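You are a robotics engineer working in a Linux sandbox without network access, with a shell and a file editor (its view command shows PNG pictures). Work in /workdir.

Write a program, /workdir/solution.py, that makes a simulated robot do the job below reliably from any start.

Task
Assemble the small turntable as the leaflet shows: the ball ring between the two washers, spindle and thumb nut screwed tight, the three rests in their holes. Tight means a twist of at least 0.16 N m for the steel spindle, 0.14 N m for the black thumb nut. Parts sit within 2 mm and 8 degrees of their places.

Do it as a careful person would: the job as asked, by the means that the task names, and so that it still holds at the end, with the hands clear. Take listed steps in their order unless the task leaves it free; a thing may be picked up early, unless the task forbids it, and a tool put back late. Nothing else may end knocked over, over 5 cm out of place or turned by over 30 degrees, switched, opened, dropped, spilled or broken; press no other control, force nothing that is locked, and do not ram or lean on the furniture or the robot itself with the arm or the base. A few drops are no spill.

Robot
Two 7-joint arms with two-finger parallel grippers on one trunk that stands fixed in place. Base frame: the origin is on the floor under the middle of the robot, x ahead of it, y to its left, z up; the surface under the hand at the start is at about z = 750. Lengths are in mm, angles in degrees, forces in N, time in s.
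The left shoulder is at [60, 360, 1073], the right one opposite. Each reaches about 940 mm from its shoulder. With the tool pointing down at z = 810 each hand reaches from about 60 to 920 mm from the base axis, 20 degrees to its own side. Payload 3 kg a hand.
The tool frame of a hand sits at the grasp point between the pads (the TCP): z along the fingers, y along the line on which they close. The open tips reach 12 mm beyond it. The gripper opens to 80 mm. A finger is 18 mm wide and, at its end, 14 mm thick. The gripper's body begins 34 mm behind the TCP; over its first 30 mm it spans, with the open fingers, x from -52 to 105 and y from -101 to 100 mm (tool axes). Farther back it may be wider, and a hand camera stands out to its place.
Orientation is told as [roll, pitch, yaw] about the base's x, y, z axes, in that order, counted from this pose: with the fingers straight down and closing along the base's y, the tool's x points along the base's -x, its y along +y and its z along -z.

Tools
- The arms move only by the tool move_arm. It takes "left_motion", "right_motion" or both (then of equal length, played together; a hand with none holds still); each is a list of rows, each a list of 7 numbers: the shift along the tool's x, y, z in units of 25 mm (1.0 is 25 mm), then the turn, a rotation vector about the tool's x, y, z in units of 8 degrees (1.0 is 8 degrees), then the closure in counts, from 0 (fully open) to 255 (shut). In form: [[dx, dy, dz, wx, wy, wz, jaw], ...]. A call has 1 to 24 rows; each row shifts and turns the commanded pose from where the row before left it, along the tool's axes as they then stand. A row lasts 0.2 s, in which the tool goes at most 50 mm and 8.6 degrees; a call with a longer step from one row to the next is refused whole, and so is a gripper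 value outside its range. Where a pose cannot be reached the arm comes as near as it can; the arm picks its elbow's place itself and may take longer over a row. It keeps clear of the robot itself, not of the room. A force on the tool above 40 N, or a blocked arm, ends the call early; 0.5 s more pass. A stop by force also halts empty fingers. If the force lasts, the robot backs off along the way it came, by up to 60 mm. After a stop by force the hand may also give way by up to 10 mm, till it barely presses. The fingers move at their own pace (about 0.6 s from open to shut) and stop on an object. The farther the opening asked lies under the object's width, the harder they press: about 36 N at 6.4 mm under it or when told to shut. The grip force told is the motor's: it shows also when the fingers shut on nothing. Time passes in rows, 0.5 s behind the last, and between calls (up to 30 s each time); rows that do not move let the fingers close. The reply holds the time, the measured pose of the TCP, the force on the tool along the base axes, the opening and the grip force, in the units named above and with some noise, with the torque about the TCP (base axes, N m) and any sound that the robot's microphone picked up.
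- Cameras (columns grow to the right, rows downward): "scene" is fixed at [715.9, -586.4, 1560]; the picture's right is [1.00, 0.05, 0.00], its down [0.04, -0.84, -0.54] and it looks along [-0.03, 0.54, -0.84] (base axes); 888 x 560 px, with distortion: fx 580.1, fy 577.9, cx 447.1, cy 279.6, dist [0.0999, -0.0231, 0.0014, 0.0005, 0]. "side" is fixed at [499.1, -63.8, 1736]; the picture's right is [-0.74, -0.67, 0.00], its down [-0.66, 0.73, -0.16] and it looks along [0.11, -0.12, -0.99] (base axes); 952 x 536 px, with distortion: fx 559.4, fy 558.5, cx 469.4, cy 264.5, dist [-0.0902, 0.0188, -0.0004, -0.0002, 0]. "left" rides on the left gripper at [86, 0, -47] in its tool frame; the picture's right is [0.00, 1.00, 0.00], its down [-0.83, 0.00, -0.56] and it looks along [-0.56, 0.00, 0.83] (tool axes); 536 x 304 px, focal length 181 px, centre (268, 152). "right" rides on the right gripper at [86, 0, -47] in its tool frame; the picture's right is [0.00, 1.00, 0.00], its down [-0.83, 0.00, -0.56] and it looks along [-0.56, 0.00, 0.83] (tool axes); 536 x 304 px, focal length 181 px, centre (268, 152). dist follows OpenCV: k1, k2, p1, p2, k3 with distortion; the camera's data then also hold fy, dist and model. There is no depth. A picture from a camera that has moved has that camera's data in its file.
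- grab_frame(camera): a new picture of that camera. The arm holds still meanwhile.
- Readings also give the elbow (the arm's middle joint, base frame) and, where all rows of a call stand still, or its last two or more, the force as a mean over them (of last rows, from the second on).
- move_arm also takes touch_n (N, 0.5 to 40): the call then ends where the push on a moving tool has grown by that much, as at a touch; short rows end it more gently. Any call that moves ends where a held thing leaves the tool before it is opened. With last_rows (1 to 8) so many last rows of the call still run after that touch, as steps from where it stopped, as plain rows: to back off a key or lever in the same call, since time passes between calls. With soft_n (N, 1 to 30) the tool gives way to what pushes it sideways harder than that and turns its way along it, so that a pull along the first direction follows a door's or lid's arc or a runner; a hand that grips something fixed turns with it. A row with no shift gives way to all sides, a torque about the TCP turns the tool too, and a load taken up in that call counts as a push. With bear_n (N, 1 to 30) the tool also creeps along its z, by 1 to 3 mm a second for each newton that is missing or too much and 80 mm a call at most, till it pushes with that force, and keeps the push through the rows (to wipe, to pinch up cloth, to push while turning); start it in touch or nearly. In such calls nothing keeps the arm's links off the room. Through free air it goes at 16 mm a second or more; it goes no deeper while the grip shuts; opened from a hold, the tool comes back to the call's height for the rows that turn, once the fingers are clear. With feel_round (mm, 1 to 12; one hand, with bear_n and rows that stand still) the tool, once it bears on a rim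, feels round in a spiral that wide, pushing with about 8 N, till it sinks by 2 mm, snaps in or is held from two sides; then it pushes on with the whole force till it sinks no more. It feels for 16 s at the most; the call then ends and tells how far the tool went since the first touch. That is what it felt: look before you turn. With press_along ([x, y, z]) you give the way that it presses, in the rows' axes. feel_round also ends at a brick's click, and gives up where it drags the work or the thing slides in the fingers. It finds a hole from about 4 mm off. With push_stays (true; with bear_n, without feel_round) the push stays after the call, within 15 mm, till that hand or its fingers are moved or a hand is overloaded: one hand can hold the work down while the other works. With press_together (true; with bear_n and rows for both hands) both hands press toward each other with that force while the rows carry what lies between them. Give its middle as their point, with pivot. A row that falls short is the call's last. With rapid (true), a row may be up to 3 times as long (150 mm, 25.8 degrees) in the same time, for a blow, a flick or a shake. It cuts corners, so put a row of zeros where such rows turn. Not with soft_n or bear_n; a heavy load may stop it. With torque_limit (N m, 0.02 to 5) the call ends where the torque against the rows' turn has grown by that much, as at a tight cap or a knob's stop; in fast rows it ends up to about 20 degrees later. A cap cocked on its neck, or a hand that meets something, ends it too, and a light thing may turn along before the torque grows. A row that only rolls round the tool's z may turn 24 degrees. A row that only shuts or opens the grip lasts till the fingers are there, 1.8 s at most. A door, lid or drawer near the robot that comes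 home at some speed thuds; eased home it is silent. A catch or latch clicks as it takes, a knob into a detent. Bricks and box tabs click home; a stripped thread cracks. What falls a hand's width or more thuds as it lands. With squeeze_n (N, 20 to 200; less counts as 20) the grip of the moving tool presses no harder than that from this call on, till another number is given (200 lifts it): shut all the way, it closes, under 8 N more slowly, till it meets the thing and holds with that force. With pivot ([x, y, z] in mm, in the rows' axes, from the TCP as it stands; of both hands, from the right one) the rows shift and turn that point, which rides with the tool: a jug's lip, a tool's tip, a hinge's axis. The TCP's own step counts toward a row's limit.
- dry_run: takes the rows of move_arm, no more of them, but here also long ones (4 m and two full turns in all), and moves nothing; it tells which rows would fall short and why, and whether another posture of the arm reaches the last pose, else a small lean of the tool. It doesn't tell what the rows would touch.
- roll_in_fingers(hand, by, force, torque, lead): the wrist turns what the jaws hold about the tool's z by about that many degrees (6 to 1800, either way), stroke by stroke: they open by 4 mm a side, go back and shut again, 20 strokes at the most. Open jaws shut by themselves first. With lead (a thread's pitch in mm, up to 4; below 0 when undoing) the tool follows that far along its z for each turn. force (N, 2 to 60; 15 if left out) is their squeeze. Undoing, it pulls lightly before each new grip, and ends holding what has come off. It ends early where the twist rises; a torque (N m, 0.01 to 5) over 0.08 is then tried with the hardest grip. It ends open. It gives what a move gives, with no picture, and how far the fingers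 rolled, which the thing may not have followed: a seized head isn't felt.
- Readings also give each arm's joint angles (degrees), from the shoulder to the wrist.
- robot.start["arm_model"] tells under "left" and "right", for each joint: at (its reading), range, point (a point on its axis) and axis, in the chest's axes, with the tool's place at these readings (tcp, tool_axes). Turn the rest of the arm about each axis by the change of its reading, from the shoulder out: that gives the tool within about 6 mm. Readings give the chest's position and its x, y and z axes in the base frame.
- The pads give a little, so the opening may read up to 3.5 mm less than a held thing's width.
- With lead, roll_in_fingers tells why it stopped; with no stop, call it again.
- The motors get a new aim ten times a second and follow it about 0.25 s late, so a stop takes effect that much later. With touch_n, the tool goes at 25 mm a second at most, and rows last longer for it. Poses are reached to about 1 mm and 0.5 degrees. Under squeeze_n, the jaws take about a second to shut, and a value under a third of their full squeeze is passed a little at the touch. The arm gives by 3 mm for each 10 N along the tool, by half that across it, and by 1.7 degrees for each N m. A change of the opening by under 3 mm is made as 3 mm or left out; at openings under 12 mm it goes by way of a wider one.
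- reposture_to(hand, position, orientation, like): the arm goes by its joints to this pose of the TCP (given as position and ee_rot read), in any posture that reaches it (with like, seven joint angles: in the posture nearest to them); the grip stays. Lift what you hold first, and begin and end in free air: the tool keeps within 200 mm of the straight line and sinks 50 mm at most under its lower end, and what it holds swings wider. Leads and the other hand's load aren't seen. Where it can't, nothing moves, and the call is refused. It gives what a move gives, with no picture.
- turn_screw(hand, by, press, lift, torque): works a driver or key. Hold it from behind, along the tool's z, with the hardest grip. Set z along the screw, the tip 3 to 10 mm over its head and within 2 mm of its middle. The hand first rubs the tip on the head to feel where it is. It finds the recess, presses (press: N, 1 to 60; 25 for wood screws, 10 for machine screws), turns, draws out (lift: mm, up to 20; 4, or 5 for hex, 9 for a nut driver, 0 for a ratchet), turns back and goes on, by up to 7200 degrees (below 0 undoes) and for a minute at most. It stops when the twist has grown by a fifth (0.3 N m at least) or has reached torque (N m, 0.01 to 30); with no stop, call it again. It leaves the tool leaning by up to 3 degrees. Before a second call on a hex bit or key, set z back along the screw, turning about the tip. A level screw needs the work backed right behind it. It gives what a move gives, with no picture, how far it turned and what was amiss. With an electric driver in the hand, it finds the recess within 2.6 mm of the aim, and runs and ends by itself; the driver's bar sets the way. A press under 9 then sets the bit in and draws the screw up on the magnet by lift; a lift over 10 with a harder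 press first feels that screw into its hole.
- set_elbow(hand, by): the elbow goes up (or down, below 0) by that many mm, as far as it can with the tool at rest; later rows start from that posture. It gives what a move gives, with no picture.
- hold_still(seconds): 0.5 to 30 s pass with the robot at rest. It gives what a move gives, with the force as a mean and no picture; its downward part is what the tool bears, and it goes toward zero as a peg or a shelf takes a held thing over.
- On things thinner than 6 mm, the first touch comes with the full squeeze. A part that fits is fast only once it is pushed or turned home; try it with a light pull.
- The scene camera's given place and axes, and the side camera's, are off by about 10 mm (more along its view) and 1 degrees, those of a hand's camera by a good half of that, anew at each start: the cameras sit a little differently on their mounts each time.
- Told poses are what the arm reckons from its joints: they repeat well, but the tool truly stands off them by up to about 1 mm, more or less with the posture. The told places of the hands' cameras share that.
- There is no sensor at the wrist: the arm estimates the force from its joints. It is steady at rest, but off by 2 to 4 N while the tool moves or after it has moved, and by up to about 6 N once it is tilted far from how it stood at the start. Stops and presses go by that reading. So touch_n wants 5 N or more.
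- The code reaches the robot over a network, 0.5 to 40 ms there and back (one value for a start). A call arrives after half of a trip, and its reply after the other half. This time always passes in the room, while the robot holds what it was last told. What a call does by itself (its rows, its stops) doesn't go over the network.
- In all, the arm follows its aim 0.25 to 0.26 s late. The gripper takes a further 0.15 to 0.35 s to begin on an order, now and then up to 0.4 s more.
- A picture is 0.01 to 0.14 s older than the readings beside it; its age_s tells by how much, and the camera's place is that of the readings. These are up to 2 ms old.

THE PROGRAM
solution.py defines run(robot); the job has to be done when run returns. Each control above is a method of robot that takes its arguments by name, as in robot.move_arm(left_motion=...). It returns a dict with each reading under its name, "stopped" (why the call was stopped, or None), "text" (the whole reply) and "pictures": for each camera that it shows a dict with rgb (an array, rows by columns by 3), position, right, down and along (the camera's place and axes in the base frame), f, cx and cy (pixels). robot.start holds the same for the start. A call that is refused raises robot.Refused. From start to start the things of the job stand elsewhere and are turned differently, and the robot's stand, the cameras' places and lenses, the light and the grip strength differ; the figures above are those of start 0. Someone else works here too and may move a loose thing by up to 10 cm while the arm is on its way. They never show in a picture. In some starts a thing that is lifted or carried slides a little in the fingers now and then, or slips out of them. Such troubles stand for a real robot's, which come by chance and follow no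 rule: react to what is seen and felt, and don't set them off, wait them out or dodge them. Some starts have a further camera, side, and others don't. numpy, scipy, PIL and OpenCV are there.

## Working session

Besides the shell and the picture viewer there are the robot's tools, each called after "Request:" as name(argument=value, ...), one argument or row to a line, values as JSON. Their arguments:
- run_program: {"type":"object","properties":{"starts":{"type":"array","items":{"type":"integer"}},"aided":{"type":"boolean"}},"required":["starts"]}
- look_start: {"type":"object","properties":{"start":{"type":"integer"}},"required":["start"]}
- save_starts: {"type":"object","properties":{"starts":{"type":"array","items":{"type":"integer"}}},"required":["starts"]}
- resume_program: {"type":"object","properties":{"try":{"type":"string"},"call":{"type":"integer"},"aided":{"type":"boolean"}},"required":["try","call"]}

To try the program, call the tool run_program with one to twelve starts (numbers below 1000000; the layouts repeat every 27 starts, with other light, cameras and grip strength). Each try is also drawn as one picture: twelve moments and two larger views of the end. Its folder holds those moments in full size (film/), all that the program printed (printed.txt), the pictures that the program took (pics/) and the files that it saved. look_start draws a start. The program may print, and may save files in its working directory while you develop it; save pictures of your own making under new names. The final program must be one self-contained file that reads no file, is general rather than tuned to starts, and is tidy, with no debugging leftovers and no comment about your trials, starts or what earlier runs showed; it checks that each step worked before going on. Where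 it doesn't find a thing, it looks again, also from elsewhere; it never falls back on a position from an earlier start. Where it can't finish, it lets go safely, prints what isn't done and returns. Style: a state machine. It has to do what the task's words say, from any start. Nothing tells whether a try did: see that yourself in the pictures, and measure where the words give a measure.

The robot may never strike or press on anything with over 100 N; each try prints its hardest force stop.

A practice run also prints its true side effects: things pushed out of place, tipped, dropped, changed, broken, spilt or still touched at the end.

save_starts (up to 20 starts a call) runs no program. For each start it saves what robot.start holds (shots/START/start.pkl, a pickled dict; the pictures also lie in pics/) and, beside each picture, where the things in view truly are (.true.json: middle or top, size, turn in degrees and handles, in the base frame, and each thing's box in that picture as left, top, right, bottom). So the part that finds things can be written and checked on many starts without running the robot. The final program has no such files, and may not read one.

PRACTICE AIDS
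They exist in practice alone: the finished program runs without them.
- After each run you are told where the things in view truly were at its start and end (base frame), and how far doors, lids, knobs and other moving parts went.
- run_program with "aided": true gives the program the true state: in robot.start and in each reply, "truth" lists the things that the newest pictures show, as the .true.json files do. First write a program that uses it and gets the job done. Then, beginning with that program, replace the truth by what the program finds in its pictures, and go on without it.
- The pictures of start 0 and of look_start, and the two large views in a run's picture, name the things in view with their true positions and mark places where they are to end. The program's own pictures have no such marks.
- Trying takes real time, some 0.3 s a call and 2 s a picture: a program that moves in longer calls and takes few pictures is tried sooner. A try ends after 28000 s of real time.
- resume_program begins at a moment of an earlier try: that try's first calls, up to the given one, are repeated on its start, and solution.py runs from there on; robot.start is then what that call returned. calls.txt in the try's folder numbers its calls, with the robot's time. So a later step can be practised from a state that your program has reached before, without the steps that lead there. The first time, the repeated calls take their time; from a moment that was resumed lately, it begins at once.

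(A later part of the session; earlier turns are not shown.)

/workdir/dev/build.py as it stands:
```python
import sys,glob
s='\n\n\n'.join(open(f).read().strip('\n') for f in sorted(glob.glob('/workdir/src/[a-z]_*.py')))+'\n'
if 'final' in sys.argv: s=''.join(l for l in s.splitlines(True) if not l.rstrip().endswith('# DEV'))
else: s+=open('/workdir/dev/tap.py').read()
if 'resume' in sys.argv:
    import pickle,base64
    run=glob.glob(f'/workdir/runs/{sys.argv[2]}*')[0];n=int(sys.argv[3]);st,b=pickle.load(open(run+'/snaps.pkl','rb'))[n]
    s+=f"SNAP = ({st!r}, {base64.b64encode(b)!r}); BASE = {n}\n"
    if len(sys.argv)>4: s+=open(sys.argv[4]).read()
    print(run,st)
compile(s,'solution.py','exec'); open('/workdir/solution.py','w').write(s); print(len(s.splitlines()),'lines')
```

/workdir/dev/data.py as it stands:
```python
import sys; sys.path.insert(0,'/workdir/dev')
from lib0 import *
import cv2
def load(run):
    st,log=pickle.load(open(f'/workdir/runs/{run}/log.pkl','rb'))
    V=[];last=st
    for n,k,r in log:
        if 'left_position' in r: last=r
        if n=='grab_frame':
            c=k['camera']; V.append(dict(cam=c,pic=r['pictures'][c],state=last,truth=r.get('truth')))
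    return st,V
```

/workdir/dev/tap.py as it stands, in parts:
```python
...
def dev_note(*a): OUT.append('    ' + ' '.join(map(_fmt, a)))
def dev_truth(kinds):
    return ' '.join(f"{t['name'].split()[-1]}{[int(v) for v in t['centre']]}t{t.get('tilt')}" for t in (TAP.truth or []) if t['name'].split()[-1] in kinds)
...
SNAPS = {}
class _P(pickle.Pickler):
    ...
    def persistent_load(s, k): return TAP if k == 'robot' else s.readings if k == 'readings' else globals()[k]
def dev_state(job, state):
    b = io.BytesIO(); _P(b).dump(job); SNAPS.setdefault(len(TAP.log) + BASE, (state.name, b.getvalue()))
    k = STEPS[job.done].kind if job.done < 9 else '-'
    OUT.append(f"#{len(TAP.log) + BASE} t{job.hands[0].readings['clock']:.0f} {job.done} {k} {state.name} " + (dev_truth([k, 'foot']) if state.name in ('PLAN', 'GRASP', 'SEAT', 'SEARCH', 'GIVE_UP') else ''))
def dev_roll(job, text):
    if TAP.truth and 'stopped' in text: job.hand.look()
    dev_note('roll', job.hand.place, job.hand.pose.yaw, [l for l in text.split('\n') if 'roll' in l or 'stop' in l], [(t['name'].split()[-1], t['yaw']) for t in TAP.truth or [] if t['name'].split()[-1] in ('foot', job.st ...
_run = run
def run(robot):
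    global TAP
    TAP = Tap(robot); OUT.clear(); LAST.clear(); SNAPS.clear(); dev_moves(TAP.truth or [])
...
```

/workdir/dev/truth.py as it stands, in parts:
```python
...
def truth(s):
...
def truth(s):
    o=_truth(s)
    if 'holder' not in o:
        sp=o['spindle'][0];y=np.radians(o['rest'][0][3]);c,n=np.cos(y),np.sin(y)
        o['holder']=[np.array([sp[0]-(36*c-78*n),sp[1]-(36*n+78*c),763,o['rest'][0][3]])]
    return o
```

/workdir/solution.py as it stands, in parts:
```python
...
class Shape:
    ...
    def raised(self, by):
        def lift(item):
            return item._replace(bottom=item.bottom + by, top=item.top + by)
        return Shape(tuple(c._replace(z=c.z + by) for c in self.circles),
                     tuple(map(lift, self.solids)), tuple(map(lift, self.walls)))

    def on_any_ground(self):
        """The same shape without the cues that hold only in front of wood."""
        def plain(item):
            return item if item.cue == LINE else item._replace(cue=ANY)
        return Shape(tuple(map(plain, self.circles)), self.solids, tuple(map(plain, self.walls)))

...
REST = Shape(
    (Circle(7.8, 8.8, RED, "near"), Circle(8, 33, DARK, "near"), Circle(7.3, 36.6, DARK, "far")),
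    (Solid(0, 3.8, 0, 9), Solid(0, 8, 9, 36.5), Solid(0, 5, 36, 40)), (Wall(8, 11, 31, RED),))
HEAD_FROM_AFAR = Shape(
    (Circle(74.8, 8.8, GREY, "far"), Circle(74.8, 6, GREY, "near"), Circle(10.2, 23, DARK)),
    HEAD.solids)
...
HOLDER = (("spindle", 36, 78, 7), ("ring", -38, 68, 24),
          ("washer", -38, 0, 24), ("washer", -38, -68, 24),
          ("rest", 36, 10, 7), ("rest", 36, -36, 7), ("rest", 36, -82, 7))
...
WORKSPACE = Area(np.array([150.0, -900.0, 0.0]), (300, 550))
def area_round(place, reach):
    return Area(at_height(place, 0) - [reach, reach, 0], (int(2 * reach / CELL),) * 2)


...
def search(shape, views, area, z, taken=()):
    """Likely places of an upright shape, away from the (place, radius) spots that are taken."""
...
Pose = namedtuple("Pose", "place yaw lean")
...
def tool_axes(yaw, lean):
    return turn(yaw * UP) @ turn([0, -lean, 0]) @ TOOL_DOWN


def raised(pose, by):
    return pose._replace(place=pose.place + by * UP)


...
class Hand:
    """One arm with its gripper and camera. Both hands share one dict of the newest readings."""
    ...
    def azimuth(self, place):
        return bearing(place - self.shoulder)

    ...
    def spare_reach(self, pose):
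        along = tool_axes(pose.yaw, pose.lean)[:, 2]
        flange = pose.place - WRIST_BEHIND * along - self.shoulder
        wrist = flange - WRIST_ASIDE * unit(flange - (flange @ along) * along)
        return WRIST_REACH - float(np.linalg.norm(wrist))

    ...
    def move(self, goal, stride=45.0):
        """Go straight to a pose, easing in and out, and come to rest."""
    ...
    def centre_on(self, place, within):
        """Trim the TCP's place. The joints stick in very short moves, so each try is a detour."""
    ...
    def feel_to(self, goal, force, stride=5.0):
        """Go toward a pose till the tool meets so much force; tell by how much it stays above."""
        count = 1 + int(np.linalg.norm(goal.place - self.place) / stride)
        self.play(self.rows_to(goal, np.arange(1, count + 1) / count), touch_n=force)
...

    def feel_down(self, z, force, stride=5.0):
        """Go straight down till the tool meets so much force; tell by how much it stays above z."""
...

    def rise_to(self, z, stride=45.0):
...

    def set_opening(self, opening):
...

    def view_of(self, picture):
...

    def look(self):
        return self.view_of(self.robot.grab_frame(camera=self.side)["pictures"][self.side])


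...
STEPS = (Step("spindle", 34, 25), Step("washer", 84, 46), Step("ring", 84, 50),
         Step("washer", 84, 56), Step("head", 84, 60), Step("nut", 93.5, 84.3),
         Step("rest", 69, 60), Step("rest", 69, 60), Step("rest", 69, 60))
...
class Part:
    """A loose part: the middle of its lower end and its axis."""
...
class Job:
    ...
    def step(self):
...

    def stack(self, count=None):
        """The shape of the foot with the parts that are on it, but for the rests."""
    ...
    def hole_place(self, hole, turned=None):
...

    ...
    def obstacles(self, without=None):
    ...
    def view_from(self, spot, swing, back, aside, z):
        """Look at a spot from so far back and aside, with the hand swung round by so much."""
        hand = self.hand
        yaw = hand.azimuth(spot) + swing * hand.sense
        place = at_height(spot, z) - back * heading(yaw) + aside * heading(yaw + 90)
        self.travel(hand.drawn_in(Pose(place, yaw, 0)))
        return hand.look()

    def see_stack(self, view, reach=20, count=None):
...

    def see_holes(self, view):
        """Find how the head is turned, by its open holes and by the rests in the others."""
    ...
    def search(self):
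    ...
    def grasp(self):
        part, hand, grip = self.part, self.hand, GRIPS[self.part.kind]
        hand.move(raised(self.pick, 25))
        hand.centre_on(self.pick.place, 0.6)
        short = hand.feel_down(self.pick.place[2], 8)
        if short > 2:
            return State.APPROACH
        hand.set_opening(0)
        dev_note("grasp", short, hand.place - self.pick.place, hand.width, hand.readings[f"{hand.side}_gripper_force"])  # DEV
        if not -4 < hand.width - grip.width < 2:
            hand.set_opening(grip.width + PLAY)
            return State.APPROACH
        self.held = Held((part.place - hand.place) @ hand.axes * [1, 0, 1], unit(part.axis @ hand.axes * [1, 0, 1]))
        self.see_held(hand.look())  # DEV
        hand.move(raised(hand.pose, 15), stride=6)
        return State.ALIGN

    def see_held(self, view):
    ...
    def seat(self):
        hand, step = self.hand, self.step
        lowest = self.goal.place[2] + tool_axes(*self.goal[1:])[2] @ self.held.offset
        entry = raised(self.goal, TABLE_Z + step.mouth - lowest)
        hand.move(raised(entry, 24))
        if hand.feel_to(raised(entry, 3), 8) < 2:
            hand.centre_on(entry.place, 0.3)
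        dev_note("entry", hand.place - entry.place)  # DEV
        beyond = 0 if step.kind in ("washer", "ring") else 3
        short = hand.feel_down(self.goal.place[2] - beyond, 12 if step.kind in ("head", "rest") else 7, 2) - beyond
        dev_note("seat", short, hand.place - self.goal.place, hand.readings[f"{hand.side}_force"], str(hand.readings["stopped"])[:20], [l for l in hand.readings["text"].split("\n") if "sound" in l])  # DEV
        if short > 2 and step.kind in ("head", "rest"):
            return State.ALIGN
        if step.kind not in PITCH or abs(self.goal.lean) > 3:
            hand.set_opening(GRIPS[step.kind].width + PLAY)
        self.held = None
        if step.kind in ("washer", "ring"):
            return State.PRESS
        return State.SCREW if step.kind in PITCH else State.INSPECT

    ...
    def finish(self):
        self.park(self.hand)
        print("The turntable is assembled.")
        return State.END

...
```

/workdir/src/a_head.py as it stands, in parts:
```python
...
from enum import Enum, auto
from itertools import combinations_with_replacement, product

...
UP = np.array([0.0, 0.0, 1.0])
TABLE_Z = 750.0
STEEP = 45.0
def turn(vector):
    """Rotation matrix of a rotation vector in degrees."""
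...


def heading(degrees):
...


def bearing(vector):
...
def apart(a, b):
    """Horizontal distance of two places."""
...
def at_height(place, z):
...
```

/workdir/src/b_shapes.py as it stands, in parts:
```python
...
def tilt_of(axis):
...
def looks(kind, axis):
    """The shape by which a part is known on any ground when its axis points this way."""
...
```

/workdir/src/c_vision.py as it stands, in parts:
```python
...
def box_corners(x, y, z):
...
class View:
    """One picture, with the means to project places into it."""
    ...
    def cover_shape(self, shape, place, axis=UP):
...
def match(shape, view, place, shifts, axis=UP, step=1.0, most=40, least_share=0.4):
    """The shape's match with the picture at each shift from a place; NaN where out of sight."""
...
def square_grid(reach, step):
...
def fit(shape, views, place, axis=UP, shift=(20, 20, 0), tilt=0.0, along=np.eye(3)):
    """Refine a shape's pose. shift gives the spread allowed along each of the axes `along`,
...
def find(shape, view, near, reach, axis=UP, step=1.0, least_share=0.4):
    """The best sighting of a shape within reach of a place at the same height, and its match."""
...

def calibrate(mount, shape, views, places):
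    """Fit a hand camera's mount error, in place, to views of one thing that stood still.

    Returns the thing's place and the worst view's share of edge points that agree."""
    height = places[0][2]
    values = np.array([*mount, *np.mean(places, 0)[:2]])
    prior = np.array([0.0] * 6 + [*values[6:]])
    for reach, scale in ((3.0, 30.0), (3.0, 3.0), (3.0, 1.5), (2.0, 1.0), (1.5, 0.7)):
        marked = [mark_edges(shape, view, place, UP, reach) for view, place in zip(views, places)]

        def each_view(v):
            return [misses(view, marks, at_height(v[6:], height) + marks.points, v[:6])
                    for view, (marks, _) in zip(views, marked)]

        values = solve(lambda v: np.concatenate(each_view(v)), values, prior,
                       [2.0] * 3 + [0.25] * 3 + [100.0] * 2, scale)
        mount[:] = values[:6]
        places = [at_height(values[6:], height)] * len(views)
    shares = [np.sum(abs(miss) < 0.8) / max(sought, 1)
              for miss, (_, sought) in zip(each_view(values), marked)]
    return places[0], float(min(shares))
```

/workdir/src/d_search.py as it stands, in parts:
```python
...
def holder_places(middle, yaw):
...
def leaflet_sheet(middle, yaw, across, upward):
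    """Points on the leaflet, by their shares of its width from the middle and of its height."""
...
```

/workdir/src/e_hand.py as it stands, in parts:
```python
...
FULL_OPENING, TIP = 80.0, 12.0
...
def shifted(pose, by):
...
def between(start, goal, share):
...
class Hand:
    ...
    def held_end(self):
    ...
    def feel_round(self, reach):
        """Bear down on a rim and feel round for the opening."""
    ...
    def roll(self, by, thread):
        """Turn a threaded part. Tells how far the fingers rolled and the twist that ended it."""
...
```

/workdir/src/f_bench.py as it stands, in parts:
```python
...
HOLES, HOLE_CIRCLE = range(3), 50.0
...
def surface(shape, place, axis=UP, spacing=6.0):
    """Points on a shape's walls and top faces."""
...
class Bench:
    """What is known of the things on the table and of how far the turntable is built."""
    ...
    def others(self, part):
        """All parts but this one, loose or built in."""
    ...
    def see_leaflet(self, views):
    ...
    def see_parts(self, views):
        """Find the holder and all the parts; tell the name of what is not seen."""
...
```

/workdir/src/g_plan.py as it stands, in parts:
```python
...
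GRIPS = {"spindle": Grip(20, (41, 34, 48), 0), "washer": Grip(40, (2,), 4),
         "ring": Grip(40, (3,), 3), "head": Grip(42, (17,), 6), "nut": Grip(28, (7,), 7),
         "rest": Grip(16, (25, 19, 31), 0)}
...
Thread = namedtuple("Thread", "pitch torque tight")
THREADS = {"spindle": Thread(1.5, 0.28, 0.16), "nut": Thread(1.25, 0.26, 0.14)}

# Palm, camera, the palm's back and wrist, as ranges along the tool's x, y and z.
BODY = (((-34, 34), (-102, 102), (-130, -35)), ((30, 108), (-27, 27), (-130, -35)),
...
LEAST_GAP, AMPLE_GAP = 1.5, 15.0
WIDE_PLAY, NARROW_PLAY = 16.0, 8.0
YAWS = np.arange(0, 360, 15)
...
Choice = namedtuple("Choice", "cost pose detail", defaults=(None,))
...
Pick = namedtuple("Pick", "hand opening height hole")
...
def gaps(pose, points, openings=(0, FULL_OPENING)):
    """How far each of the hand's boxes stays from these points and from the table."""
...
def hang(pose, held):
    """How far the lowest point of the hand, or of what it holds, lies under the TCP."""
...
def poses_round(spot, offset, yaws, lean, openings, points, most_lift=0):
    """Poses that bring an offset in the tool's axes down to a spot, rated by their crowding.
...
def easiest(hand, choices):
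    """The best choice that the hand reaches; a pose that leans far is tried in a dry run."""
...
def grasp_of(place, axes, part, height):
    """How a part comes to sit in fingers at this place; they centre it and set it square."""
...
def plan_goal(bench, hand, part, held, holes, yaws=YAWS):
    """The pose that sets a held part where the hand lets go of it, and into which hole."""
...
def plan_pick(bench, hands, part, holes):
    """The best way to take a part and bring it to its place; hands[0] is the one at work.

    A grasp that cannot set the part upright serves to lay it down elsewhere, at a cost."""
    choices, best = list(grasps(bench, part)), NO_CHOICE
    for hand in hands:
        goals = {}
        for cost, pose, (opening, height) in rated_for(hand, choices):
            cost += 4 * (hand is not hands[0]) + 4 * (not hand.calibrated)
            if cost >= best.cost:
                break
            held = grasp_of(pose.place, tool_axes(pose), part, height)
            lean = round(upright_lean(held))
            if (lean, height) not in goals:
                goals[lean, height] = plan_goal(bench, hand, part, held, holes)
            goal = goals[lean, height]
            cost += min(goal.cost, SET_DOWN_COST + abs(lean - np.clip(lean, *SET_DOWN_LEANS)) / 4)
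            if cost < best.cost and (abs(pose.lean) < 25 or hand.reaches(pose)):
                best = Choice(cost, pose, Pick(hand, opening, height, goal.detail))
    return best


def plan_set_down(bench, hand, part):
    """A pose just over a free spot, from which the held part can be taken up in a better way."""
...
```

```bash
cd /workdir && cat > src/h_job.py <<'EOF'
# --------------------------------------------------------------------------- the job

LOW_TOP, HEADROOM = TABLE_Z + 100, 25.0
CLOSE_VIEW, HUNTING_VIEW, HIGH_VIEW, PARKED = (TABLE_Z + z for z in (140, 155, 250, 320))
NEAREST_X = 330.0
MOST_VISITS = 8

# The parts that slide over the spindle, and the least quality at which a hunted part is believed.
SLEEVES = ("washer", "ring", "head")
BELIEVED = {"spindle": 0.36, "washer": 0.5, "ring": 0.4, "head": 0.45, "nut": 0.6, "rest": 0.45}


class State(Enum):
    SURVEY = auto()
    CALIBRATE = auto()
    TAKE_STOCK = auto()
    PLAN = auto()
    APPROACH = auto()
    GRASP = auto()
    ALIGN = auto()
    SEAT = auto()
    SCREW = auto()
    PRESS = auto()
    INSPECT = auto()
    VERIFY = auto()
    RECOVER = auto()
    HUNT = auto()
    SET_DOWN = auto()
    RETREAT = auto()
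    FINISH = auto()
    GIVE_UP = auto()
    END = auto()


class Job:
    """The state machine. Each state is the method of its name and returns the next state."""

    def __init__(self, robot):
        self.robot = robot
        readings = dict(robot.start)
        self.hands = [Hand(robot, side, readings) for side in ("right", "left")]
        self.bench = Bench()
        self.overviews = []
        self.part = self.hole = self.pick = self.goal = None
        self.placed = False
        self.twist = 0.0
        self.empty_grasps = []
        self.unverified = list(HOLES)
        self.visits = Counter()
        self.attempt = 0
        self.trouble = ""

    @property
    def hand(self):
        """The hand at work; the other one is parked."""
        return self.hands[0]

    def run(self, state=State.SURVEY):
        while state is not State.END:
            self.attempt = self.visits[state]
            self.visits[state] += 1
            if self.attempt >= MOST_VISITS:
                state = self.fail(f"{state.name} was tried {MOST_VISITS} times")
            dev_state(self, state)  # DEV
            try:
                state = getattr(self, state.name.lower())()
            except Dropped:
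                state = State.RECOVER
            except (Blocked, self.robot.Refused) as error:
                print(f"{state.name} was cut short: {error}")
                dev_note("BLOCKED", str(error), str(self.hand.readings["stopped"]), self.hand.pose)  # DEV
                state = State.RETREAT

    def carry_on(self):
        """The state that follows from how things stand."""
        if self.bench.foot is None:
            return State.SURVEY
        if self.hand.held:
            return State.ALIGN
        if not self.hand.calibrated:
            return State.CALIBRATE
        if not self.bench.spots:
            return State.TAKE_STOCK
        if self.bench.done == len(STEPS):
            return State.VERIFY
        if self.placed:
            return State.PRESS if self.part.kind in SLEEVES else State.INSPECT
        return State.PLAN

    def fail(self, trouble):
        self.trouble = trouble
        return State.GIVE_UP

    def once_more(self, state, otherwise):
        """Try a state a second time before turning to another one."""
        return otherwise if self.attempt % 2 else state

    def open_holes(self):
        if self.bench.step.kind != "rest":
            return [None]
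        return [hole for hole in HOLES if hole not in self.bench.filled]

    # ---- moves

    def drawn_in(self, hand, pose):
        """The pose, moved toward the shoulder till it is in reach and clear of the leaflet."""
        while pose.place[0] > NEAREST_X and (hand.spare_reach(pose) < 0 or gaps(
                pose, self.bench.leaflet).min() < AMPLE_GAP):
            pose = shifted(pose, -5 * heading(hand.azimuth(pose.place)))
        return pose

    def travel(self, goal, hand=None):
        """Go to a pose over the low things on the table, and round the leaflet."""
        hand = hand or self.hand
        shares = np.linspace(0, 1, 5)
        clear = LOW_TOP + HEADROOM + max(hang(between(hand.pose, goal, share), hand.held)
                                         for share in shares)
        hand.rise_to(clear)
        start, over = hand.pose, raised(goal, max(clear - goal.place[2], 0))
        for share in shares[1:-1]:
            straight = between(start, over, share)
            bent = self.drawn_in(hand, straight)
            if apart(bent.place, straight.place) > 1:
                hand.move(bent)
        hand.move(over)
        if clear > goal.place[2]:
            hand.move(goal)

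    def park(self, hand, inward=0):
        place = at_height(hand.shoulder + [390, (inward - 60) * hand.sense, 0], PARKED)
        self.travel(Pose(place, inward / 4 * hand.sense, 0), hand)

    def engage(self, hand):
        """Make this the hand at work."""
        other = next(other for other in self.hands if other is not hand)
        self.park(other)
        self.hands = [hand, other]

    def view_from(self, spot, swing, back, aside=0, z=CLOSE_VIEW):
        """Look at a spot from so far back and aside, with the hand swung round by so much."""
        hand = self.hand
        yaw = hand.azimuth(spot) + swing * hand.sense
        place = at_height(spot, z) - back * heading(yaw) + aside * hand.sense * heading(yaw + 90)
        place[0] = max(place[0], NEAREST_X)
        self.travel(self.drawn_in(hand, Pose(place, yaw, 0)))
        return hand.look()

    def straddle(self, pose):
        """Bring the open fingers down round a part; tell whether nothing was in their way."""
        self.hand.move(raised(pose, 25))
        self.hand.centre_on(pose.place, 0.5)
        return self.hand.feel_down(pose.place[2], 8) < 2.5

    def let_go(self):
        self.hand.set_opening(GRIPS[self.part.kind].width + WIDE_PLAY)

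    def lay_down(self):
        """Put the held part on a free spot of the table, or else on what is under it."""
        hand = self.hand
        pose = plan_set_down(self.bench, hand, self.part).pose
        if pose:
            self.travel(raised(pose, 25))
        hand.feel_down(TABLE_Z + hang(hand.pose, None) - 1, 7, stride=3)
        self.part.place, self.part.strayed = at_height(hand.place, TABLE_Z), True
        self.let_go()

    def look_for(self, spot):
        """Look round a spot from three sides for the part, in whatever way it lies."""
        bench = self.bench
        views = [self.view_from(spot, swing + 15 * (self.attempt % 3), 70, z=HUNTING_VIEW)
                 for swing in (-60, 20, 100)]
        grounds = [(area_round(spot, 150), TABLE_Z + 10)]
        if apart(spot, bench.foot) < 200:
            grounds += [(area_round(bench.foot, 75), TABLE_Z + z)
                        for z in range(30, int(bench.stack().height), 23)]
        taken = [other.middle for other in bench.others(self.part)]
        taken += [a for a, b in combinations(self.empty_grasps, 2) if apart(a, b) < 3]
        return hunt(self.part.kind, views, grounds, taken)

    # ---- states: getting to know the table

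    def survey(self):
        """Find the foot, or what is built on it, in the pictures of all cameras."""
        pictures = self.robot.start["pictures"]
        if self.attempt or self.bench.foot is not None:
            for hand in self.hands:
                self.park(hand, inward=50 * (self.attempt % 4))
            pictures = {name: self.robot.grab_frame(camera=name)["pictures"][name]
                        for name in pictures}
        self.overviews = [hand.view_of(pictures[hand.side]) for hand in self.hands]
        self.overviews += [View(pictures[name]) for name in ("scene", "side") if name in pictures]
        shape = self.bench.stack(self.placed, HEAD_FROM_AFAR)
        ranked = search(shape, self.overviews, WORKSPACE, TABLE_Z)
        dev_note("survey", ranked[:2])  # DEV
        if not ranked or ranked[0][0] < 0.7:
            return State.SURVEY
        self.bench.foot = foot = ranked[0][1]
        self.engage(self.hand if self.part else min(
            self.hands, key=lambda hand: apart(hand.shoulder, foot) - 100 * hand.sense))
        return self.carry_on()

    def calibrate(self):
        """Learn how the hand's camera sits on its mount, by seeing the foot from four sides."""
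        hand, bench = self.hand, self.bench
        shape, views, places = bench.stack(self.placed), [], [bench.foot]
        for swing, back, aside in ((-70, 50, -40), (10, 70, -50), (90, 35, 50), (170, 10, -30)):
            views.append(self.view_from(places[-1], swing - 10 * (self.attempt % 3), back, aside))
            sighting, score = find(shape, views[-1], places[-1], 50, step=2)
            dev_note("cal", sighting.place, sighting.quality, score)  # DEV
            if score < 0.25:
                return State.SURVEY
            places.append(sighting.place)
        foot, share = calibrate(hand.mount, shape, views, places[1:])
        dev_note("mount", hand.mount, foot, share)  # DEV
        if share < 0.7:
            hand.mount[:] = 0
            return State.CALIBRATE
        bench.foot, hand.calibrated = foot, True
        return self.carry_on()

    def take_stock(self):
        """Find the leaflet and every part, with more views from elsewhere if one is missing."""
        bench, swing = self.bench, 30 + 25 * (self.attempt % 3)
        views = [self.view_from(bench.foot, side * swing, 170 + 30 * self.attempt, z=HIGH_VIEW)
                 for side in (-1, 1)]
        self.overviews += views
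        if not len(bench.leaflet):
            bench.see_leaflet(views)
        missing = bench.see_parts(self.overviews)
        if missing:
            print(f"The {missing} is not in sight.")
        if missing or not (len(bench.leaflet) or self.attempt >= 2):
            return State.TAKE_STOCK
        return self.carry_on()

    # ---- states: fitting a part

    def plan(self):
        """Choose the part, the hand and the grasp for the next step."""
        bench = self.bench
        parts = sorted((part for part in bench.loose if part.kind == bench.step.kind),
                       key=lambda part: part.strayed)
        for self.part in parts:
            self.pick = plan_pick(bench, self.hands, self.part, self.open_holes())
            dev_note("plan", self.pick.cost, self.pick.pose, self.pick.detail and (self.pick.detail.hand.side, *self.pick.detail[1:]))  # DEV
            if self.pick.pose:
                self.hole = self.pick.detail.hole
                if self.pick.detail.hand is not self.hand:
                    self.engage(self.pick.detail.hand)
                return State.APPROACH if self.hand.calibrated else State.CALIBRATE
        return State.HUNT

    def approach(self):
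        """Come over the part and see whether it still stands where it stood."""
        part, hand, pose = self.part, self.hand, self.pick.pose
        self.travel(raised(pose, 50))
        hand.set_opening(self.pick.detail.opening)
        view = hand.look()
        if part.strayed:
            scores = match(looks(part.kind, part.axis), view, part.place, square_grid(2, 1),
                           part.axis, least_share=0)
            dev_note("stray", scores.max())  # DEV
            return State.GRASP if np.nan_to_num(scores).max() > 0.25 else State.HUNT
        sighting, score = find(part.shape, view, part.place, 20)
        shift = sighting.place - part.place
        dev_note("part", shift, sighting.quality, score)  # DEV
        if sighting.quality < 0.5 or score < 0.45:
            return State.HUNT
        part.place = sighting.place
        self.pick = self.pick._replace(pose=shifted(pose, shift))
        return State.GRASP if np.linalg.norm(shift) < 6 else State.PLAN

    def grasp(self):
        """Take the part; the opening tells whether it is the part that is in the fingers."""
        part, hand = self.part, self.hand
        if not self.straddle(self.pick.pose):
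            dev_note("early touch", hand.place - self.pick.pose.place)  # DEV
            hand.shunned.append(self.pick.pose)
            return self.once_more(State.PLAN, State.HUNT)
        hand.set_opening(0)
        dev_note("grasp", hand.place - self.pick.pose.place, hand.width, hand.readings[f"{hand.side}_gripper_force"])  # DEV
        if not -4 < hand.width - GRIPS[part.kind].width < 2.5:
            if hand.width < 4:
                self.empty_grasps.append(part.middle)
            hand.shunned.append(self.pick.pose)
            hand.set_opening(self.pick.detail.opening)
            return State.HUNT
        hand.held = grasp_of(hand.place, hand.axes, part, self.pick.detail.height)
        hand.move(raised(hand.pose, 15), stride=6)
        return State.ALIGN

    def align(self):
        """Hold the part over its place, and see both the part and the place."""
        hand, bench, part = self.hand, self.bench, self.part
        _, pose, hole = plan_goal(bench, hand, part, hand.held, self.open_holes())
        dev_note("goal", _, pose, hole)  # DEV
        if pose is None or abs(hand.width - GRIPS[part.kind].width) > 5:
            return State.SET_DOWN
        self.hole = hole
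        hover = raised(self.at_mouth(pose), 35)
        self.travel(shifted(hover, 70 * heading(pose.yaw)) if abs(pose.lean) > STEEP else hover)
        view = hand.look()
        hand.see_held(view)
        for filled in bench.filled:
            view.cover_shape(REST, bench.hole_place(filled))
        # The head hides the stack, whose place is known from the step before.
        if part.kind != "head" and not bench.see_stack(view):
            hand.shunned.append(pose)
            return self.once_more(State.ALIGN, State.SURVEY)
        if part.kind == "rest":
            bench.see_holes(view, bench.filled, hole)
        self.goal = plan_goal(bench, hand, part, hand.held, [hole], [pose.yaw]).pose
        return State.SEAT if self.goal else State.ALIGN

    def at_mouth(self, pose):
        """The pose, at the height where the held part first meets its counterpart."""
        end = pose.place + tool_axes(pose) @ self.hand.held.offset
        return raised(pose, TABLE_Z + self.bench.step.mouth - end[2])

    def seat(self):
        """Lower the part by feel: a thread onto its mouth, anything else down to its seat."""
        hand, (kind, mouth, seat) = self.hand, self.bench.step
        entry = self.at_mouth(self.goal)
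        hand.move(raised(entry, 24))
        if hand.feel_to(raised(entry, 3), 8) < 2:
            hand.centre_on(entry.place, 0.3)
        dev_note("entry", hand.place - entry.place)  # DEV
        if kind in ("washer", "ring"):
            hand.feel_down(self.goal.place[2], 7, stride=2)
            dev_note("seat", hand.held_end[2] - TABLE_Z - seat)  # DEV
            self.placed = True
            self.let_go()
            return State.PRESS
        if kind in THREADS:
            aim, beyond, force, highest = mouth, 15, 7, mouth + 2.5
        else:
            aim, beyond, force, highest = seat, 4.5, 12, mouth - 4
        borne = hand.feel_down(self.goal.place[2] - beyond, force, stride=2) > 1.8
        dev_note("seat", borne, hand.held_end - at_height(self.bench.target(self.hole), TABLE_Z + aim), hand.readings[f"{hand.side}_force"], str(hand.readings["stopped"])[:20])  # DEV
        if hand.held_end[2] > TABLE_Z + aim + 2:
            hand.see_held(hand.look())
        if hand.held_end[2] > TABLE_Z + highest and kind not in THREADS:
            hand.feel_round(5)
            dev_note("felt", hand.held_end - self.bench.target(self.hole), hand.readings["text"].split("\n")[-3:])  # DEV
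        height = hand.held_end[2] - TABLE_Z
        if not borne or height > highest:
            hand.calibrated = kind != "head"
            return State.ALIGN if hand.calibrated else State.SET_DOWN
        self.placed = True
        self.part.place = at_height(self.bench.target(self.hole), TABLE_Z + aim)
        if kind not in THREADS or abs(self.goal.lean) > 3:
            self.let_go()
        if kind in THREADS:
            return State.SCREW
        return State.PRESS if height > seat + 1.5 else State.INSPECT

    def screw(self):
        """Roll the part in till the twist stops it, following it down between the rolls."""
        hand, bench, part = self.hand, self.bench, self.part
        grip, thread, seat = GRIPS[part.kind], THREADS[part.kind], bench.target(None)
        over_end = grip.heights[0] + grip.depth
        if not hand.held:
            pose = easiest(hand, poses_round(part.place, over_end * UP, YAWS, 0, (
                grip.width, grip.width + WIDE_PLAY), bench.obstacles(part), 2)).pose
            if pose is None:
                return self.fail(f"the {part.kind} cannot be reached to turn it")
            self.travel(raised(pose, 45))
            self.let_go()
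            if not self.straddle(pose):
                return State.INSPECT
        left = part.place[2] - seat[2]
        for _ in range(6):
            rolled, self.twist = hand.roll(850, thread)
            left = max(left - rolled / 360 * thread.pitch, 0)
            if self.twist and left > 3:
                # It binds far above its seat: back it off, so that it can take the thread anew.
                left += hand.roll(-360, thread)[0] / 360 * thread.pitch
                self.twist = 0.0
            self.let_go()
            if self.twist >= SAFETY * thread.tight:
                break
            hand.centre_on(seat, 0.6)
            hand.feel_down(seat[2] + left + over_end, 8)
        return State.INSPECT

    def press(self):
        """Push the part home with the fingertips; how far they get tells whether it is there."""
        hand, part = self.hand, self.part
        top = self.bench.target(self.hole) + (part.shape.height + TIP) * UP
        pose = easiest(hand, [Choice(0, Pose(top, hand.pose.yaw + side, 0))
                              for side in (-90, 90)]).pose
        if pose is None:
            return self.fail(f"the {part.kind} cannot be reached to press it")
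        self.travel(pose._replace(place=at_height(top, LOW_TOP + TIP + 10)))
        hand.set_opening(24 if part.kind in SLEEVES else 0)
        hand.centre_on(top, 0.6)
        high = hand.feel_down(top[2] - 4, 9 + 3 * self.attempt, stride=4) - 4
        dev_note("press", high, hand.width, hand.place - top, str(hand.readings["stopped"])[:20])  # DEV
        hand.move(raised(hand.pose, 4))
        hand.set_opening(40)
        if high > 1.7:
            return self.once_more(State.PRESS, State.HUNT)
        return State.INSPECT if high > -2.2 else State.HUNT

    def inspect(self):
        """Look at what is built, and at how high and straight the new part stands in it."""
        bench, part = self.bench, self.part
        view = self.view_from(bench.target(self.hole), 50 * (self.attempt % 3),
                              10 if part.kind == "rest" else 40)
        if not bench.see_stack(view, extra=1):
            return self.once_more(State.INSPECT, State.SURVEY)
        filled = bench.filled + [self.hole] * (part.kind == "rest")
        if bench.done >= [step.kind for step in STEPS].index("head"):
            bench.see_holes(view, filled)
        if part.kind not in SLEEVES:
            target = bench.target(self.hole)
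            seen = gauge(part.shape.on_any_ground(), view, target)
            dev_note("inspect", seen.place - target, tilt_of(seen.axis), seen.quality)  # DEV
            if seen.quality < 0.6 or tilt_of(seen.axis) > 12:
                return self.once_more(State.INSPECT, State.HUNT)
            part.place = at_height(target, seen.place[2])
            home = seen.place[2] - target[2] < 1.8
            if part.kind in THREADS:
                if not home or self.twist < SAFETY * THREADS[part.kind].tight:
                    return State.SCREW
                print(f"The {part.kind} is tight: the twist rose to {self.twist:.2f} N m.")
            elif not home:
                return State.PRESS
        bench.loose.remove(part)
        bench.filled, bench.done = filled, bench.done + 1
        self.placed, self.twist, self.hole = False, 0.0, None
        self.visits.clear()
        return self.carry_on()

    def verify(self):
        """Inspect each rest once more, since fitting one may have disturbed another."""
        if not self.unverified:
            return State.FINISH
        bench = self.bench
        self.hole, self.placed = self.unverified.pop(), True
        self.part = Part("rest", bench.hole_place(self.hole))
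        bench.loose.append(self.part)
        bench.filled.remove(self.hole)
        bench.done -= 1
        return State.INSPECT

    # ---- states: when things go wrong

    def recover(self):
        """The part has left the fingers. Over its place, it may have fallen into it."""
        hand, part = self.hand, self.part
        print(f"The {part.kind} has slipped out of the fingers.")
        dev_note("DROPPED", hand.place, str(hand.readings["stopped"]))  # DEV
        self.let_go()
        part.place, part.strayed = at_height(hand.place, TABLE_Z), True
        self.placed = apart(hand.place, self.bench.target(self.hole)) < 12
        return self.carry_on() if self.placed else State.HUNT

    def hunt(self):
        """Find the part anew: round where it was last, and then farther off."""
        part, least = self.part, BELIEVED[self.part.kind]
        self.placed = False
        farther = [part.place + 200 * heading(angle) for angle in range(0, 360, 60)]
        for spot in [part.place] + [spot for spot in farther if spot[0] > NEAREST_X]:
            sighting = self.look_for(spot)
            if sighting.quality > 0.7 * least and apart(sighting.place, spot) > 70:
                sighting = self.look_for(sighting.place)
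            dev_note("truth", dev_truth([part.kind]))  # DEV
            if sighting.quality > least:
                part.place, part.axis, part.strayed = sighting.place, sighting.axis, True
                dev_note("found", part.middle, part.axis)  # DEV
                return self.carry_on()
        return self.fail(f"the {part.kind} is nowhere to be seen")

    def set_down(self):
        """Lay down a part that cannot be fitted as it is held."""
        self.lay_down()
        return State.HUNT

    def retreat(self):
        """Get clear after a move that did not go through; that pose is avoided from now on."""
        if self.placed:
            self.let_go()
        self.hand.rise_to(min(self.hand.place[2] + 30, PARKED), stride=10)
        return self.carry_on()

    # ---- states: the end

    def finish(self):
        self.park(self.hand)
        print("The turntable is assembled.")
        return State.END

    def give_up(self):
        mishaps = (Blocked, Dropped, self.robot.Refused)
        with suppress(*mishaps):
            if self.hand.held and not self.placed:
                self.lay_down()
        with suppress(*mishaps):
            if self.part:
                self.let_go()
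            self.park(self.hand)
        left = ", ".join(step.kind for step in STEPS[self.bench.done:]) or "nothing"
        print(f"Not finished: {self.trouble}. Still to fit: {left}.")
        return State.END


def run(robot):
    Job(robot).run()
EOF
python - <<'EOF'
p='/workdir/src/a_head.py';s=open(p).read()
s=s.replace("import combinations_with_replacement, product","import combinations, combinations_with_replacement, product")
open(p,'w').write(s)
p='/workdir/src/g_plan.py';s=open(p).read()
s=s.replace('''"nut": Thread(1.25, 0.26, 0.14)}\n''','''"nut": Thread(1.25, 0.26, 0.14)}\nSAFETY = 1.15\n''')
open(p,'w').write(s)
p='/workdir/src/c_vision.py';s=open(p).read()
s=s.replace('''def calibrate(mount''','''def gauge(shape, view, place):
    """The sighting of an upright shape that stands at a place, or somewhat higher."""
    rises = np.arange(-3, 12, 0.5)[:, None] * UP
    scores = np.nan_to_num(match(shape, view, place, rises, least_share=0))
    return fit(shape, [view], place + rises[scores.argmax()], shift=(1, 1, 5), tilt=5)


def calibrate(mount''')
open(p,'w').write(s)
p='/workdir/dev/tap.py';s=open(p).read()
a=s.index("def dev_state");b=s.index("_run = run")
s=s[:a]+'''def dev_state(job, state):
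    keep, job.overviews = job.overviews, []
    b = io.BytesIO(); _P(b).dump(job); SNAPS.setdefault(len(TAP.log) + BASE, (state.name, b.getvalue())); job.overviews = keep
    d = job.bench.done; k = STEPS[d].kind if d < 9 else '-'
    OUT.append(f"#{len(TAP.log) + BASE} t{job.hands[0].readings['clock']:.0f} {d} {k} {state.name} " + (dev_truth([k, 'foot']) if state.name in ('PLAN', 'GRASP', 'SEAT', 'GIVE_UP', 'INSPECT') else ''))
    if HOOK: HOOK(job, state)
HOOK = None
def dev_roll(hand, reply):
    dev_note('roll', hand.place, hand.pose.yaw, reply['fingers rolled'], str(reply['stopped']))
'''+s[b:]
open(p,'w').write(s)
p='/workdir/dev/build.py';s=open(p).read()
s=s.replace("compile(s,","elif len(sys.argv)>1 and sys.argv[1].endswith('.py'): s+=open(sys.argv[1]).read()\ncompile(s,")
open(p,'w').write(s)
EOF
python dev/build.py && python -m pyflakes solution.py 2>&1 | head
```

```text
1901 lines
python3.13: No module named pyflakes
```

```bash
cd /workdir && python - <<'EOF'
p='/workdir/src/g_plan.py';s=open(p).read()
s=s.replace("""                best = Choice(cost, pose, Pick(hand, opening, height, goal.detail))""","""                hole = goal.detail if goal.pose else holes[0]
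                best = Choice(cost, pose, Pick(hand, opening, height, hole))""")
open(p,'w').write(s)
EOF
cat dev/truth.py; python - <<'EOF'
import json
j=json.load(open('/workdir/shots/0/pics/000_scene.true.json')) if __import__('os').path.exists('/workdir/shots/0/pics/000_scene.true.json') else None
print(str(j)[:900])
EOF
ls shots/0 shots/0/pics
```

```text
import json,numpy as np
def truth(s):
    th={}
    for c in ['scene','side','left','right']:
        try: t=json.load(open(f'/workdir/shots/{s}/pics/000_{c}.true.json'))
        except: continue
        for x in t['things']: th[(x['name'],tuple(x['centre']))]=x
    o={}
    for (n,c),x in sorted(th.items()): o.setdefault(n.split()[-1],[]).append(np.r_[c,x['yaw']])
    return o
_truth=truth
def truth(s):
    o=_truth(s)
    if 'holder' not in o:
        sp=o['spindle'][0];y=np.radians(o['rest'][0][3]);c,n=np.cos(y),np.sin(y)
        o['holder']=[np.array([sp[0]-(36*c-78*n),sp[1]-(36*n+78*c),763,o['rest'][0][3]])]
    return o
{'time_s': 0.0, 'things': [{'name': 'iron turntable foot', 'centre': [649.0, -69.0, 767.0], 'size': [124.0, 124.0, 34.0], 'yaw': -65.0, 'tilt': 0, 'foot_top_z': [750.0, 784.0], 'box': [372, 243, 445, 306]}, {'name': 'steel washer', 'centre': [711.0, -266.0, 776.0], 'size': [40.0, 40.0, 4.0], 'yaw': -32.0, 'tilt': 0, 'foot_top_z': [774.0, 778.0], 'box': [423, 366, 450, 392]}, {'name': 'brass ball ring', 'centre': [784.0, -151.0, 777.0], 'size': [40.0, 40.0, 6.0], 'yaw': -32.0, 'tilt': 0, 'foot_top_z': [774.0, 780.0], 'box': [475, 303, 500, 326]}, {'name': 'steel washer', 'centre': [748.0, -209.0, 776.0], 'size': [40.0, 40.0, 4.0], 'yaw': -32.0, 'tilt': 0, 'foot_top_z': [774.0, 778.0], 'box': [450, 334, 476, 358]}, {'name': 'turntable head', 'centre': [499.0, 68.0, 761.0], 'size': [148.0, 150.0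, 23.0], 'yaw': -60.0, 'tilt': 0, 'foot_top_z': [750.0, 773.0], 'box': [291, 176, 375, 243]}, {'n
shots/0:
pics
start.pkl

shots/0/pics:
000_left.json
000_left.png
000_left.true.json
000_right.json
000_right.png
000_right.true.json
000_scene.json
000_scene.png
000_scene.true.json
000_side.json
000_side.png
000_side.true.json
```

```bash
cd /workdir && cat > dev/t_plan.py <<'EOF'
exec(open('/workdir/dev/env.py').read())
class Fake:
    def __init__(s,st): s.start=st
    def dry_run(s,**k): return {'text':'every row is in reach'}
def true_bench(s):
    T=truth(s);b=Bench();b.foot=at_height(T['foot'][0],750);m=at_height(T['holder'][0],750);yaw=T['holder'][0][3]
    best=min((apart(holder_places(m,y)[0],T['spindle'][0]),y) for y in yaw+np.arange(0,360,90));yaw=best[1]
    parts=[Part(k,p) for (k,*_),p in zip(HOLDER,holder_places(m,yaw))]+[Part(k,at_height(T[k][0],750)) for k in('head','nut')]
    half=HOLDER_SIZE/2
    top=box_corners(np.linspace(-half[0],half[0],24),np.linspace(-half[1],half[1],37),[16])@turn(yaw*UP).T+m
    b.holder=np.vstack([top]+[surface(PEG,at_height(p.place,750)) for p in parts if p.kind in('washer','ring')]);b.loose=parts
    b.spots=[at_height(p,750) for p in [b.foot]+[p.place for p in parts]]
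    L=T['leaflet'][0];ly=min(L[3]+np.arange(0,360,90),key=lambda y:abs((y+90-bearing(L[:3]-b.foot)+180)%360-180))
    sh=box_corners(np.linspace(-.5,.5,36),np.linspace(0,1,25),[0]);b.leaflet=leaflet_sheet(at_height(L,750)-67*heading(ly+90),ly,sh[:,0],sh[:,1])
    st=pickle.load(open(f'/workdir/shots/{s}/start.pkl','rb'));r=dict(st)
    return b,[Hand(Fake(st),side,r) for side in('right','left')]
if __name__=='__main__':
  for s in eval(sys.argv[1]):
    b,hands=true_bench(s);hands.sort(key=lambda h:apart(h.shoulder,b.foot)-100*h.sense);hands[0].calibrated=True;out=[];t=time.time()
    for i,step in enumerate(STEPS):
        part=next(p for p in b.loose if p.kind==step.kind);holes=[h for h in HOLES if h not in b.filled] if step.kind=='rest' else [None]
        c=plan_pick(b,hands,part,holes)
        if c.pose is None: out.append('NONE')
        else:
            h=c.detail.hand;hands.sort(key=lambda x:x is not h);h.calibrated=True
            out.append(f"{h.side[0]}{c.cost:.0f}/{c.pose.lean}{'n' if c.detail.opening<GRIPS[part.kind].width+10 else ''}")
            if step.kind=='rest': b.filled.append(c.detail.hole)
        b.loose.remove(part);b.done+=1
    print(s,' '.join(out),'%.0fs'%(time.time()-t),flush=True)
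EOF
(python dev/t_plan.py "range(0,27,2)" > /tmp/a.txt & python dev/t_plan.py "range(1,27,2)" > /tmp/b.txt; wait; sort -n /tmp/a.txt /tmp/b.txt)
```

```text
0 r22/8 r49/0 r47/0 r42/0 r20/0 r20/0 r22/0 r28/0 r31/0 26s
1 r16/0 r49/0 r47/0 r43/0 r20/0 r20/0 r22/0 r28/0 r31/0 31s
3 r20/8 r49/0 r53/8 r42/0 r27/8 r26/0 r23/0 r26/0 r31/0 23s
5 r26/15 r49/0 r55/8 r43/0 r20/0 r20/0 r22/0 r27/0 r31/0 22s
7 r32/22 r49/0 r49/0 r42/0 r20/0 r20/0 r32/8 r29/0 r31/0 21s
9 r25/15 r51/0 r51/0 r45/0 r22/0 r23/0 r31/0 r36/8 r42/15 26s
11 r18/0 r49/0 r47/0 r42/0 r23/0 r20/0 r23/0 r26/0 r31/0 23s
13 r20/8 r49/0 r47/0 r42/0 r20/0 r20/0 r22/0 r27/0 r31/0 26sTraceback (most recent call last):
  File "/workdir/dev/t_plan.py", line 19, in <module>
    b,hands=true_bench(s);hands.sort(key=lambda h:apart(h.shoulder,b.foot)-100*h.sense);hands[0].calibrated=True;out=[];t=time.time()
            ~~~~~~~~~~^^^
  File "/workdir/dev/t_plan.py", line 13, in true_bench
    L=T['leaflet'][0];ly=min(L[3]+np.arange(0,360,90),key=lambda y:abs((y+90-bearing(L[:3]-b.foot)+180)%360-180))
      ~^^^^^^^^^^^
KeyError: 'leaflet'
Traceback (most recent call last):
  File "/workdir/dev/t_plan.py", line 19, in <module>
    b,hands=true_bench(s);hands.sort(key=lambda h:apart(h.shoulder,b.foot)-100*h.sense);hands[0].calibrated=True;out=[];t=time.time()
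            ~~~~~~~~~~^^^
  File "/workdir/dev/t_plan.py", line 13, in true_bench
    L=T['leaflet'][0];ly=min(L[3]+np.arange(0,360,90),key=lambda y:abs((y+90-bearing(L[:3]-b.foot)+180)%360-180))
      ~^^^^^^^^^^^
KeyError: 'leaflet'
```

```bash
cd /workdir && sed -i "s/L=T\['leaflet'\]\[0\];/L=T.get('leaflet',[np.array([1500.,0,800,0])])[0];/" dev/t_plan.py && (python dev/t_plan.py "range(2,27,2)" > /tmp/a.txt & python dev/t_plan.py "range(15,27,2)" > /tmp/b.txt; wait; sort -n /tmp/a.txt /tmp/b.txt); python dev/build.py
```

```text
2 l40/22 l50/0 l47/0 r46/0 l24/0 l37/15 l42/22 r32/0 r31/0 31s
4 r41/-30 r49/0 r54/8 r42/0 r20/0 r20/0 r32/8 r28/0 r31/0 18s
6 r33/22 r49/0 r53/8 r42/0 r20/0 r32/8 r32/8 r28/0 r31/0 23s
8 r34/22 r50/0 r58/15 r44/0 r22/0 r22/0 r35/8 r31/0 r41/15 31s
10 r16/0 r49/0 r47/0 r42/0 r20/0 r20/0 r22/0 r27/0 r31/0 26s
12 r20/8 r49/0 r47/0 r43/0 r20/0 r20/0 r27/0 r31/8 r31/0 25s
14 r18/0 r49/0 r47/0 r42/0 r20/0 r20/0 r22/0 r28/0 r31/0 20s
15 r25/15 r49/0 r47/0 r42/0 r20/0 r20/0 r22/0 r27/0 r31/0 28s
16 r16/0 r49/0 r47/0 r42/0 r20/0 r25/0 r22/0 r27/0 r31/0 18s
17 r40/-30 r49/0 r55/8 r42/0 r20/0 r20/0 r32/8 r25/0 r31/0 19s
18 r19/0 r49/0 r47/0 r43/0 r20/0 r20/0 r22/0 r27/0 r31/0 21s
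19 r27/15 r57/8 r54/8 r50/8 r27/8 r28/8 r32/0 r37/8 r44/15 26s
20 r16/0 r49/0 r47/0 r43/0 r20/0 r20/0 r22/0 r29/0 r30/0 18s
21 r17/0 r49/0 r47/0 r42/0 r20/0 r20/0 r22/0 r27/0 r31/0 21s
22 r20/8 r50/0 r48/0 r43/0 r21/0 r23/0 r29/0 r31/0 r41/15 25s
23 r27/15 r49/0 r47/0 r42/0 r20/0 r20/0 r24/0 r26/0 r31/0 24s
24 r23/8 r49/0 r47/0 r42/0 r20/0 r31/8 r22/0 r27/0 r31/0 19s
25 r16/0 r49/0 r47/0 r42/0 r20/0 r20/0 r22/0 r27/0 r31/0 24s
26 r20/8 r49/0 r47/0 r43/0 r20/0 r20/0 r22/0 r28/0 r31/0 19s
1902 lines
```

Request:
run_program(
  starts=[2,17,19],
  aided=true,
)

```text
start 2: the program ran to its end; ended at 831 s after 386 calls; force stops 1, the hardest at 40 N; side effects: none; picture: runs/028_start2/film.png
truly, at the start (base frame, mm): iron turntable foot middle [629.0, 142.0, 767.0], turned -44.0 degrees; steel washer middle [715.0, -89.0, 776.0], turned -20.0 degrees; brass ball ring middle [762.0, 39.0, 777.0], turned -20.0 degrees; steel washer middle [738.0, -25.0, 776.0], turned -20.0 degrees; turntable head middle [525.0, 294.0, 761.0], turned -123.0 degrees; red pot rest middle [811.0, -41.0, 777.0], turned -20.0 degrees; red pot rest middle [795.0, -85.0, 777.0], turned -20.0 degrees; red pot rest middle [779.0, -128.0, 777.0], turned -20.0 degrees; steel spindle middle [835.0, 22.0, 791.0], turned 160.0 degrees; black thumb nut middle [540.0, 60.0, 755.0], turned -3.0 degrees; parts holder middle [774.0, -38.0, 763.0], turned -20.0 degrees
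truly, at the end (base frame, mm): iron turntable foot middle [629.0, 142.0, 767.0], turned -44.0 degrees; steel washer middle [629.0, 142.0, 808.0], turned -5.0 degrees; brass ball ring middle [629.0, 142.0, 803.0], turned -5.0 degrees; steel washer middle [629.0, 142.0, 798.0], turned 28.0 degrees; turntable head middle [629.0, 142.0, 821.0], turned -119.0 degrees; red pot rest middle [628.0, 192.0, 830.0], turned 108.0 degrees; red pot rest middle [672.0, 117.0, 830.0], turned -51.0 degrees; red pot rest middle [585.0, 116.0, 830.0], turned 10.0 degrees; steel spindle middle [629.0, 142.0, 809.0], turned -88.0 degrees; black thumb nut middle [629.0, 142.0, 840.0], turned -61.0 degrees
The spindle is tight: the twist rose to 0.28 N m.
The nut is tight: the twist rose to 0.26 N m.
The rest has slipped out of the fingers.
The turntable is assembled.

start 17: the program ran to its end; ended at 797 s after 310 calls; force stops 0; side effects: none; picture: runs/028_start17/film.png
truly, at the start (base frame, mm): iron turntable foot middle [397.0, 76.0, 767.0], turned 134.0 degrees; steel washer middle [722.0, -139.0, 776.0], turned -30.0 degrees; brass ball ring middle [789.0, -21.0, 777.0], turned -30.0 degrees; steel washer middle [756.0, -80.0, 776.0], turned -30.0 degrees; turntable head middle [534.0, 189.0, 761.0], turned -151.0 degrees; red pot rest middle [825.0, -108.0, 777.0], turned -30.0 degrees; red pot rest middle [802.0, -148.0, 777.0], turned -30.0 degrees; red pot rest middle [780.0, -188.0, 777.0], turned -30.0 degrees; steel spindle middle [859.0, -49.0, 791.0], turned 150.0 degrees; black thumb nut middle [540.0, -112.0, 755.0], turned -14.0 degrees; small turntable leaflet middle [839.0, 208.0, 883.0], turned -48.0 degrees; parts holder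 middle [789.0, -99.0, 763.0], turned -30.0 degrees
truly, at the end (base frame, mm): iron turntable foot middle [395.0, 76.0, 767.0], turned 132.0 degrees; turntable head middle [395.0, 76.0, 821.0], turned -135.0 degrees; red pot rest middle [408.0, 124.0, 830.0], turned -15.0 degrees; red pot rest middle [430.0, 40.0, 830.0], turned 60.0 degrees; red pot rest middle [347.0, 63.0, 830.0], turned 0.0 degrees; steel spindle middle [395.0, 76.0, 809.0], turned 110.0 degrees; black thumb nut middle [395.0, 76.0, 840.0], turned 1.0 degrees
The spindle is tight: the twist rose to 0.28 N m.
The nut is tight: the twist rose to 0.26 N m.
The turntable is assembled.

start 19: the program ran to its end; ended at 468 s after 223 calls; force stops 0; side effects: none; picture: runs/028_start19/film.png
truly, at the start (base frame, mm): iron turntable foot middle [688.0, 123.0, 767.0], turned 115.0 degrees; steel washer middle [692.0, -138.0, 776.0], turned -25.0 degrees; brass ball ring middle [750.0, -15.0, 777.0], turned -25.0 degrees; steel washer middle [721.0, -76.0, 776.0], turned -25.0 degrees; turntable head middle [465.0, 163.0, 761.0], turned 145.0 degrees; red pot rest middle [792.0, -99.0, 777.0], turned -25.0 degrees; red pot rest middle [773.0, -140.0, 777.0], turned -25.0 degrees; red pot rest middle [753.0, -182.0, 777.0], turned -25.0 degrees; steel spindle middle [822.0, -37.0, 791.0], turned 155.0 degrees; black thumb nut middle [648.0, -10.0, 755.0], turned -110.0 degrees; small turntable leaflet middle [852.0, 310.0, 883.0], turned -51.0 degrees; parts holder middle [756.0, -92.0, 763.0], turned -25.0 degrees
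truly, at the end (base frame, mm): iron turntable foot middle [688.0, 119.0, 767.0], turned 112.0 degrees; steel washer middle [688.0, 119.0, 808.0], turned 5.0 degrees; brass ball ring middle [688.0, 119.0, 803.0], turned -10.0 degrees; steel washer middle [688.0, 119.0, 798.0], turned -10.0 degrees; turntable head middle [688.0, 119.0, 821.0], turned 130.0 degrees; red pot rest middle [792.0, -99.0, 777.0], turned -25.0 degrees; red pot rest middle [773.0, -140.0, 777.0], turned -25.0 degrees; red pot rest middle [753.0, -182.0, 777.0], turned -25.0 degrees; steel spindle middle [688.0, 119.0, 809.0], turned -78.0 degrees; black thumb nut middle [688.0, 119.0, 848.0], turned -140.0 degrees
The spindle is tight: the twist rose to 0.28 N m.
Not finished: the nut cannot be reached to turn it. Still to fit: nut, rest, rest, rest.
```

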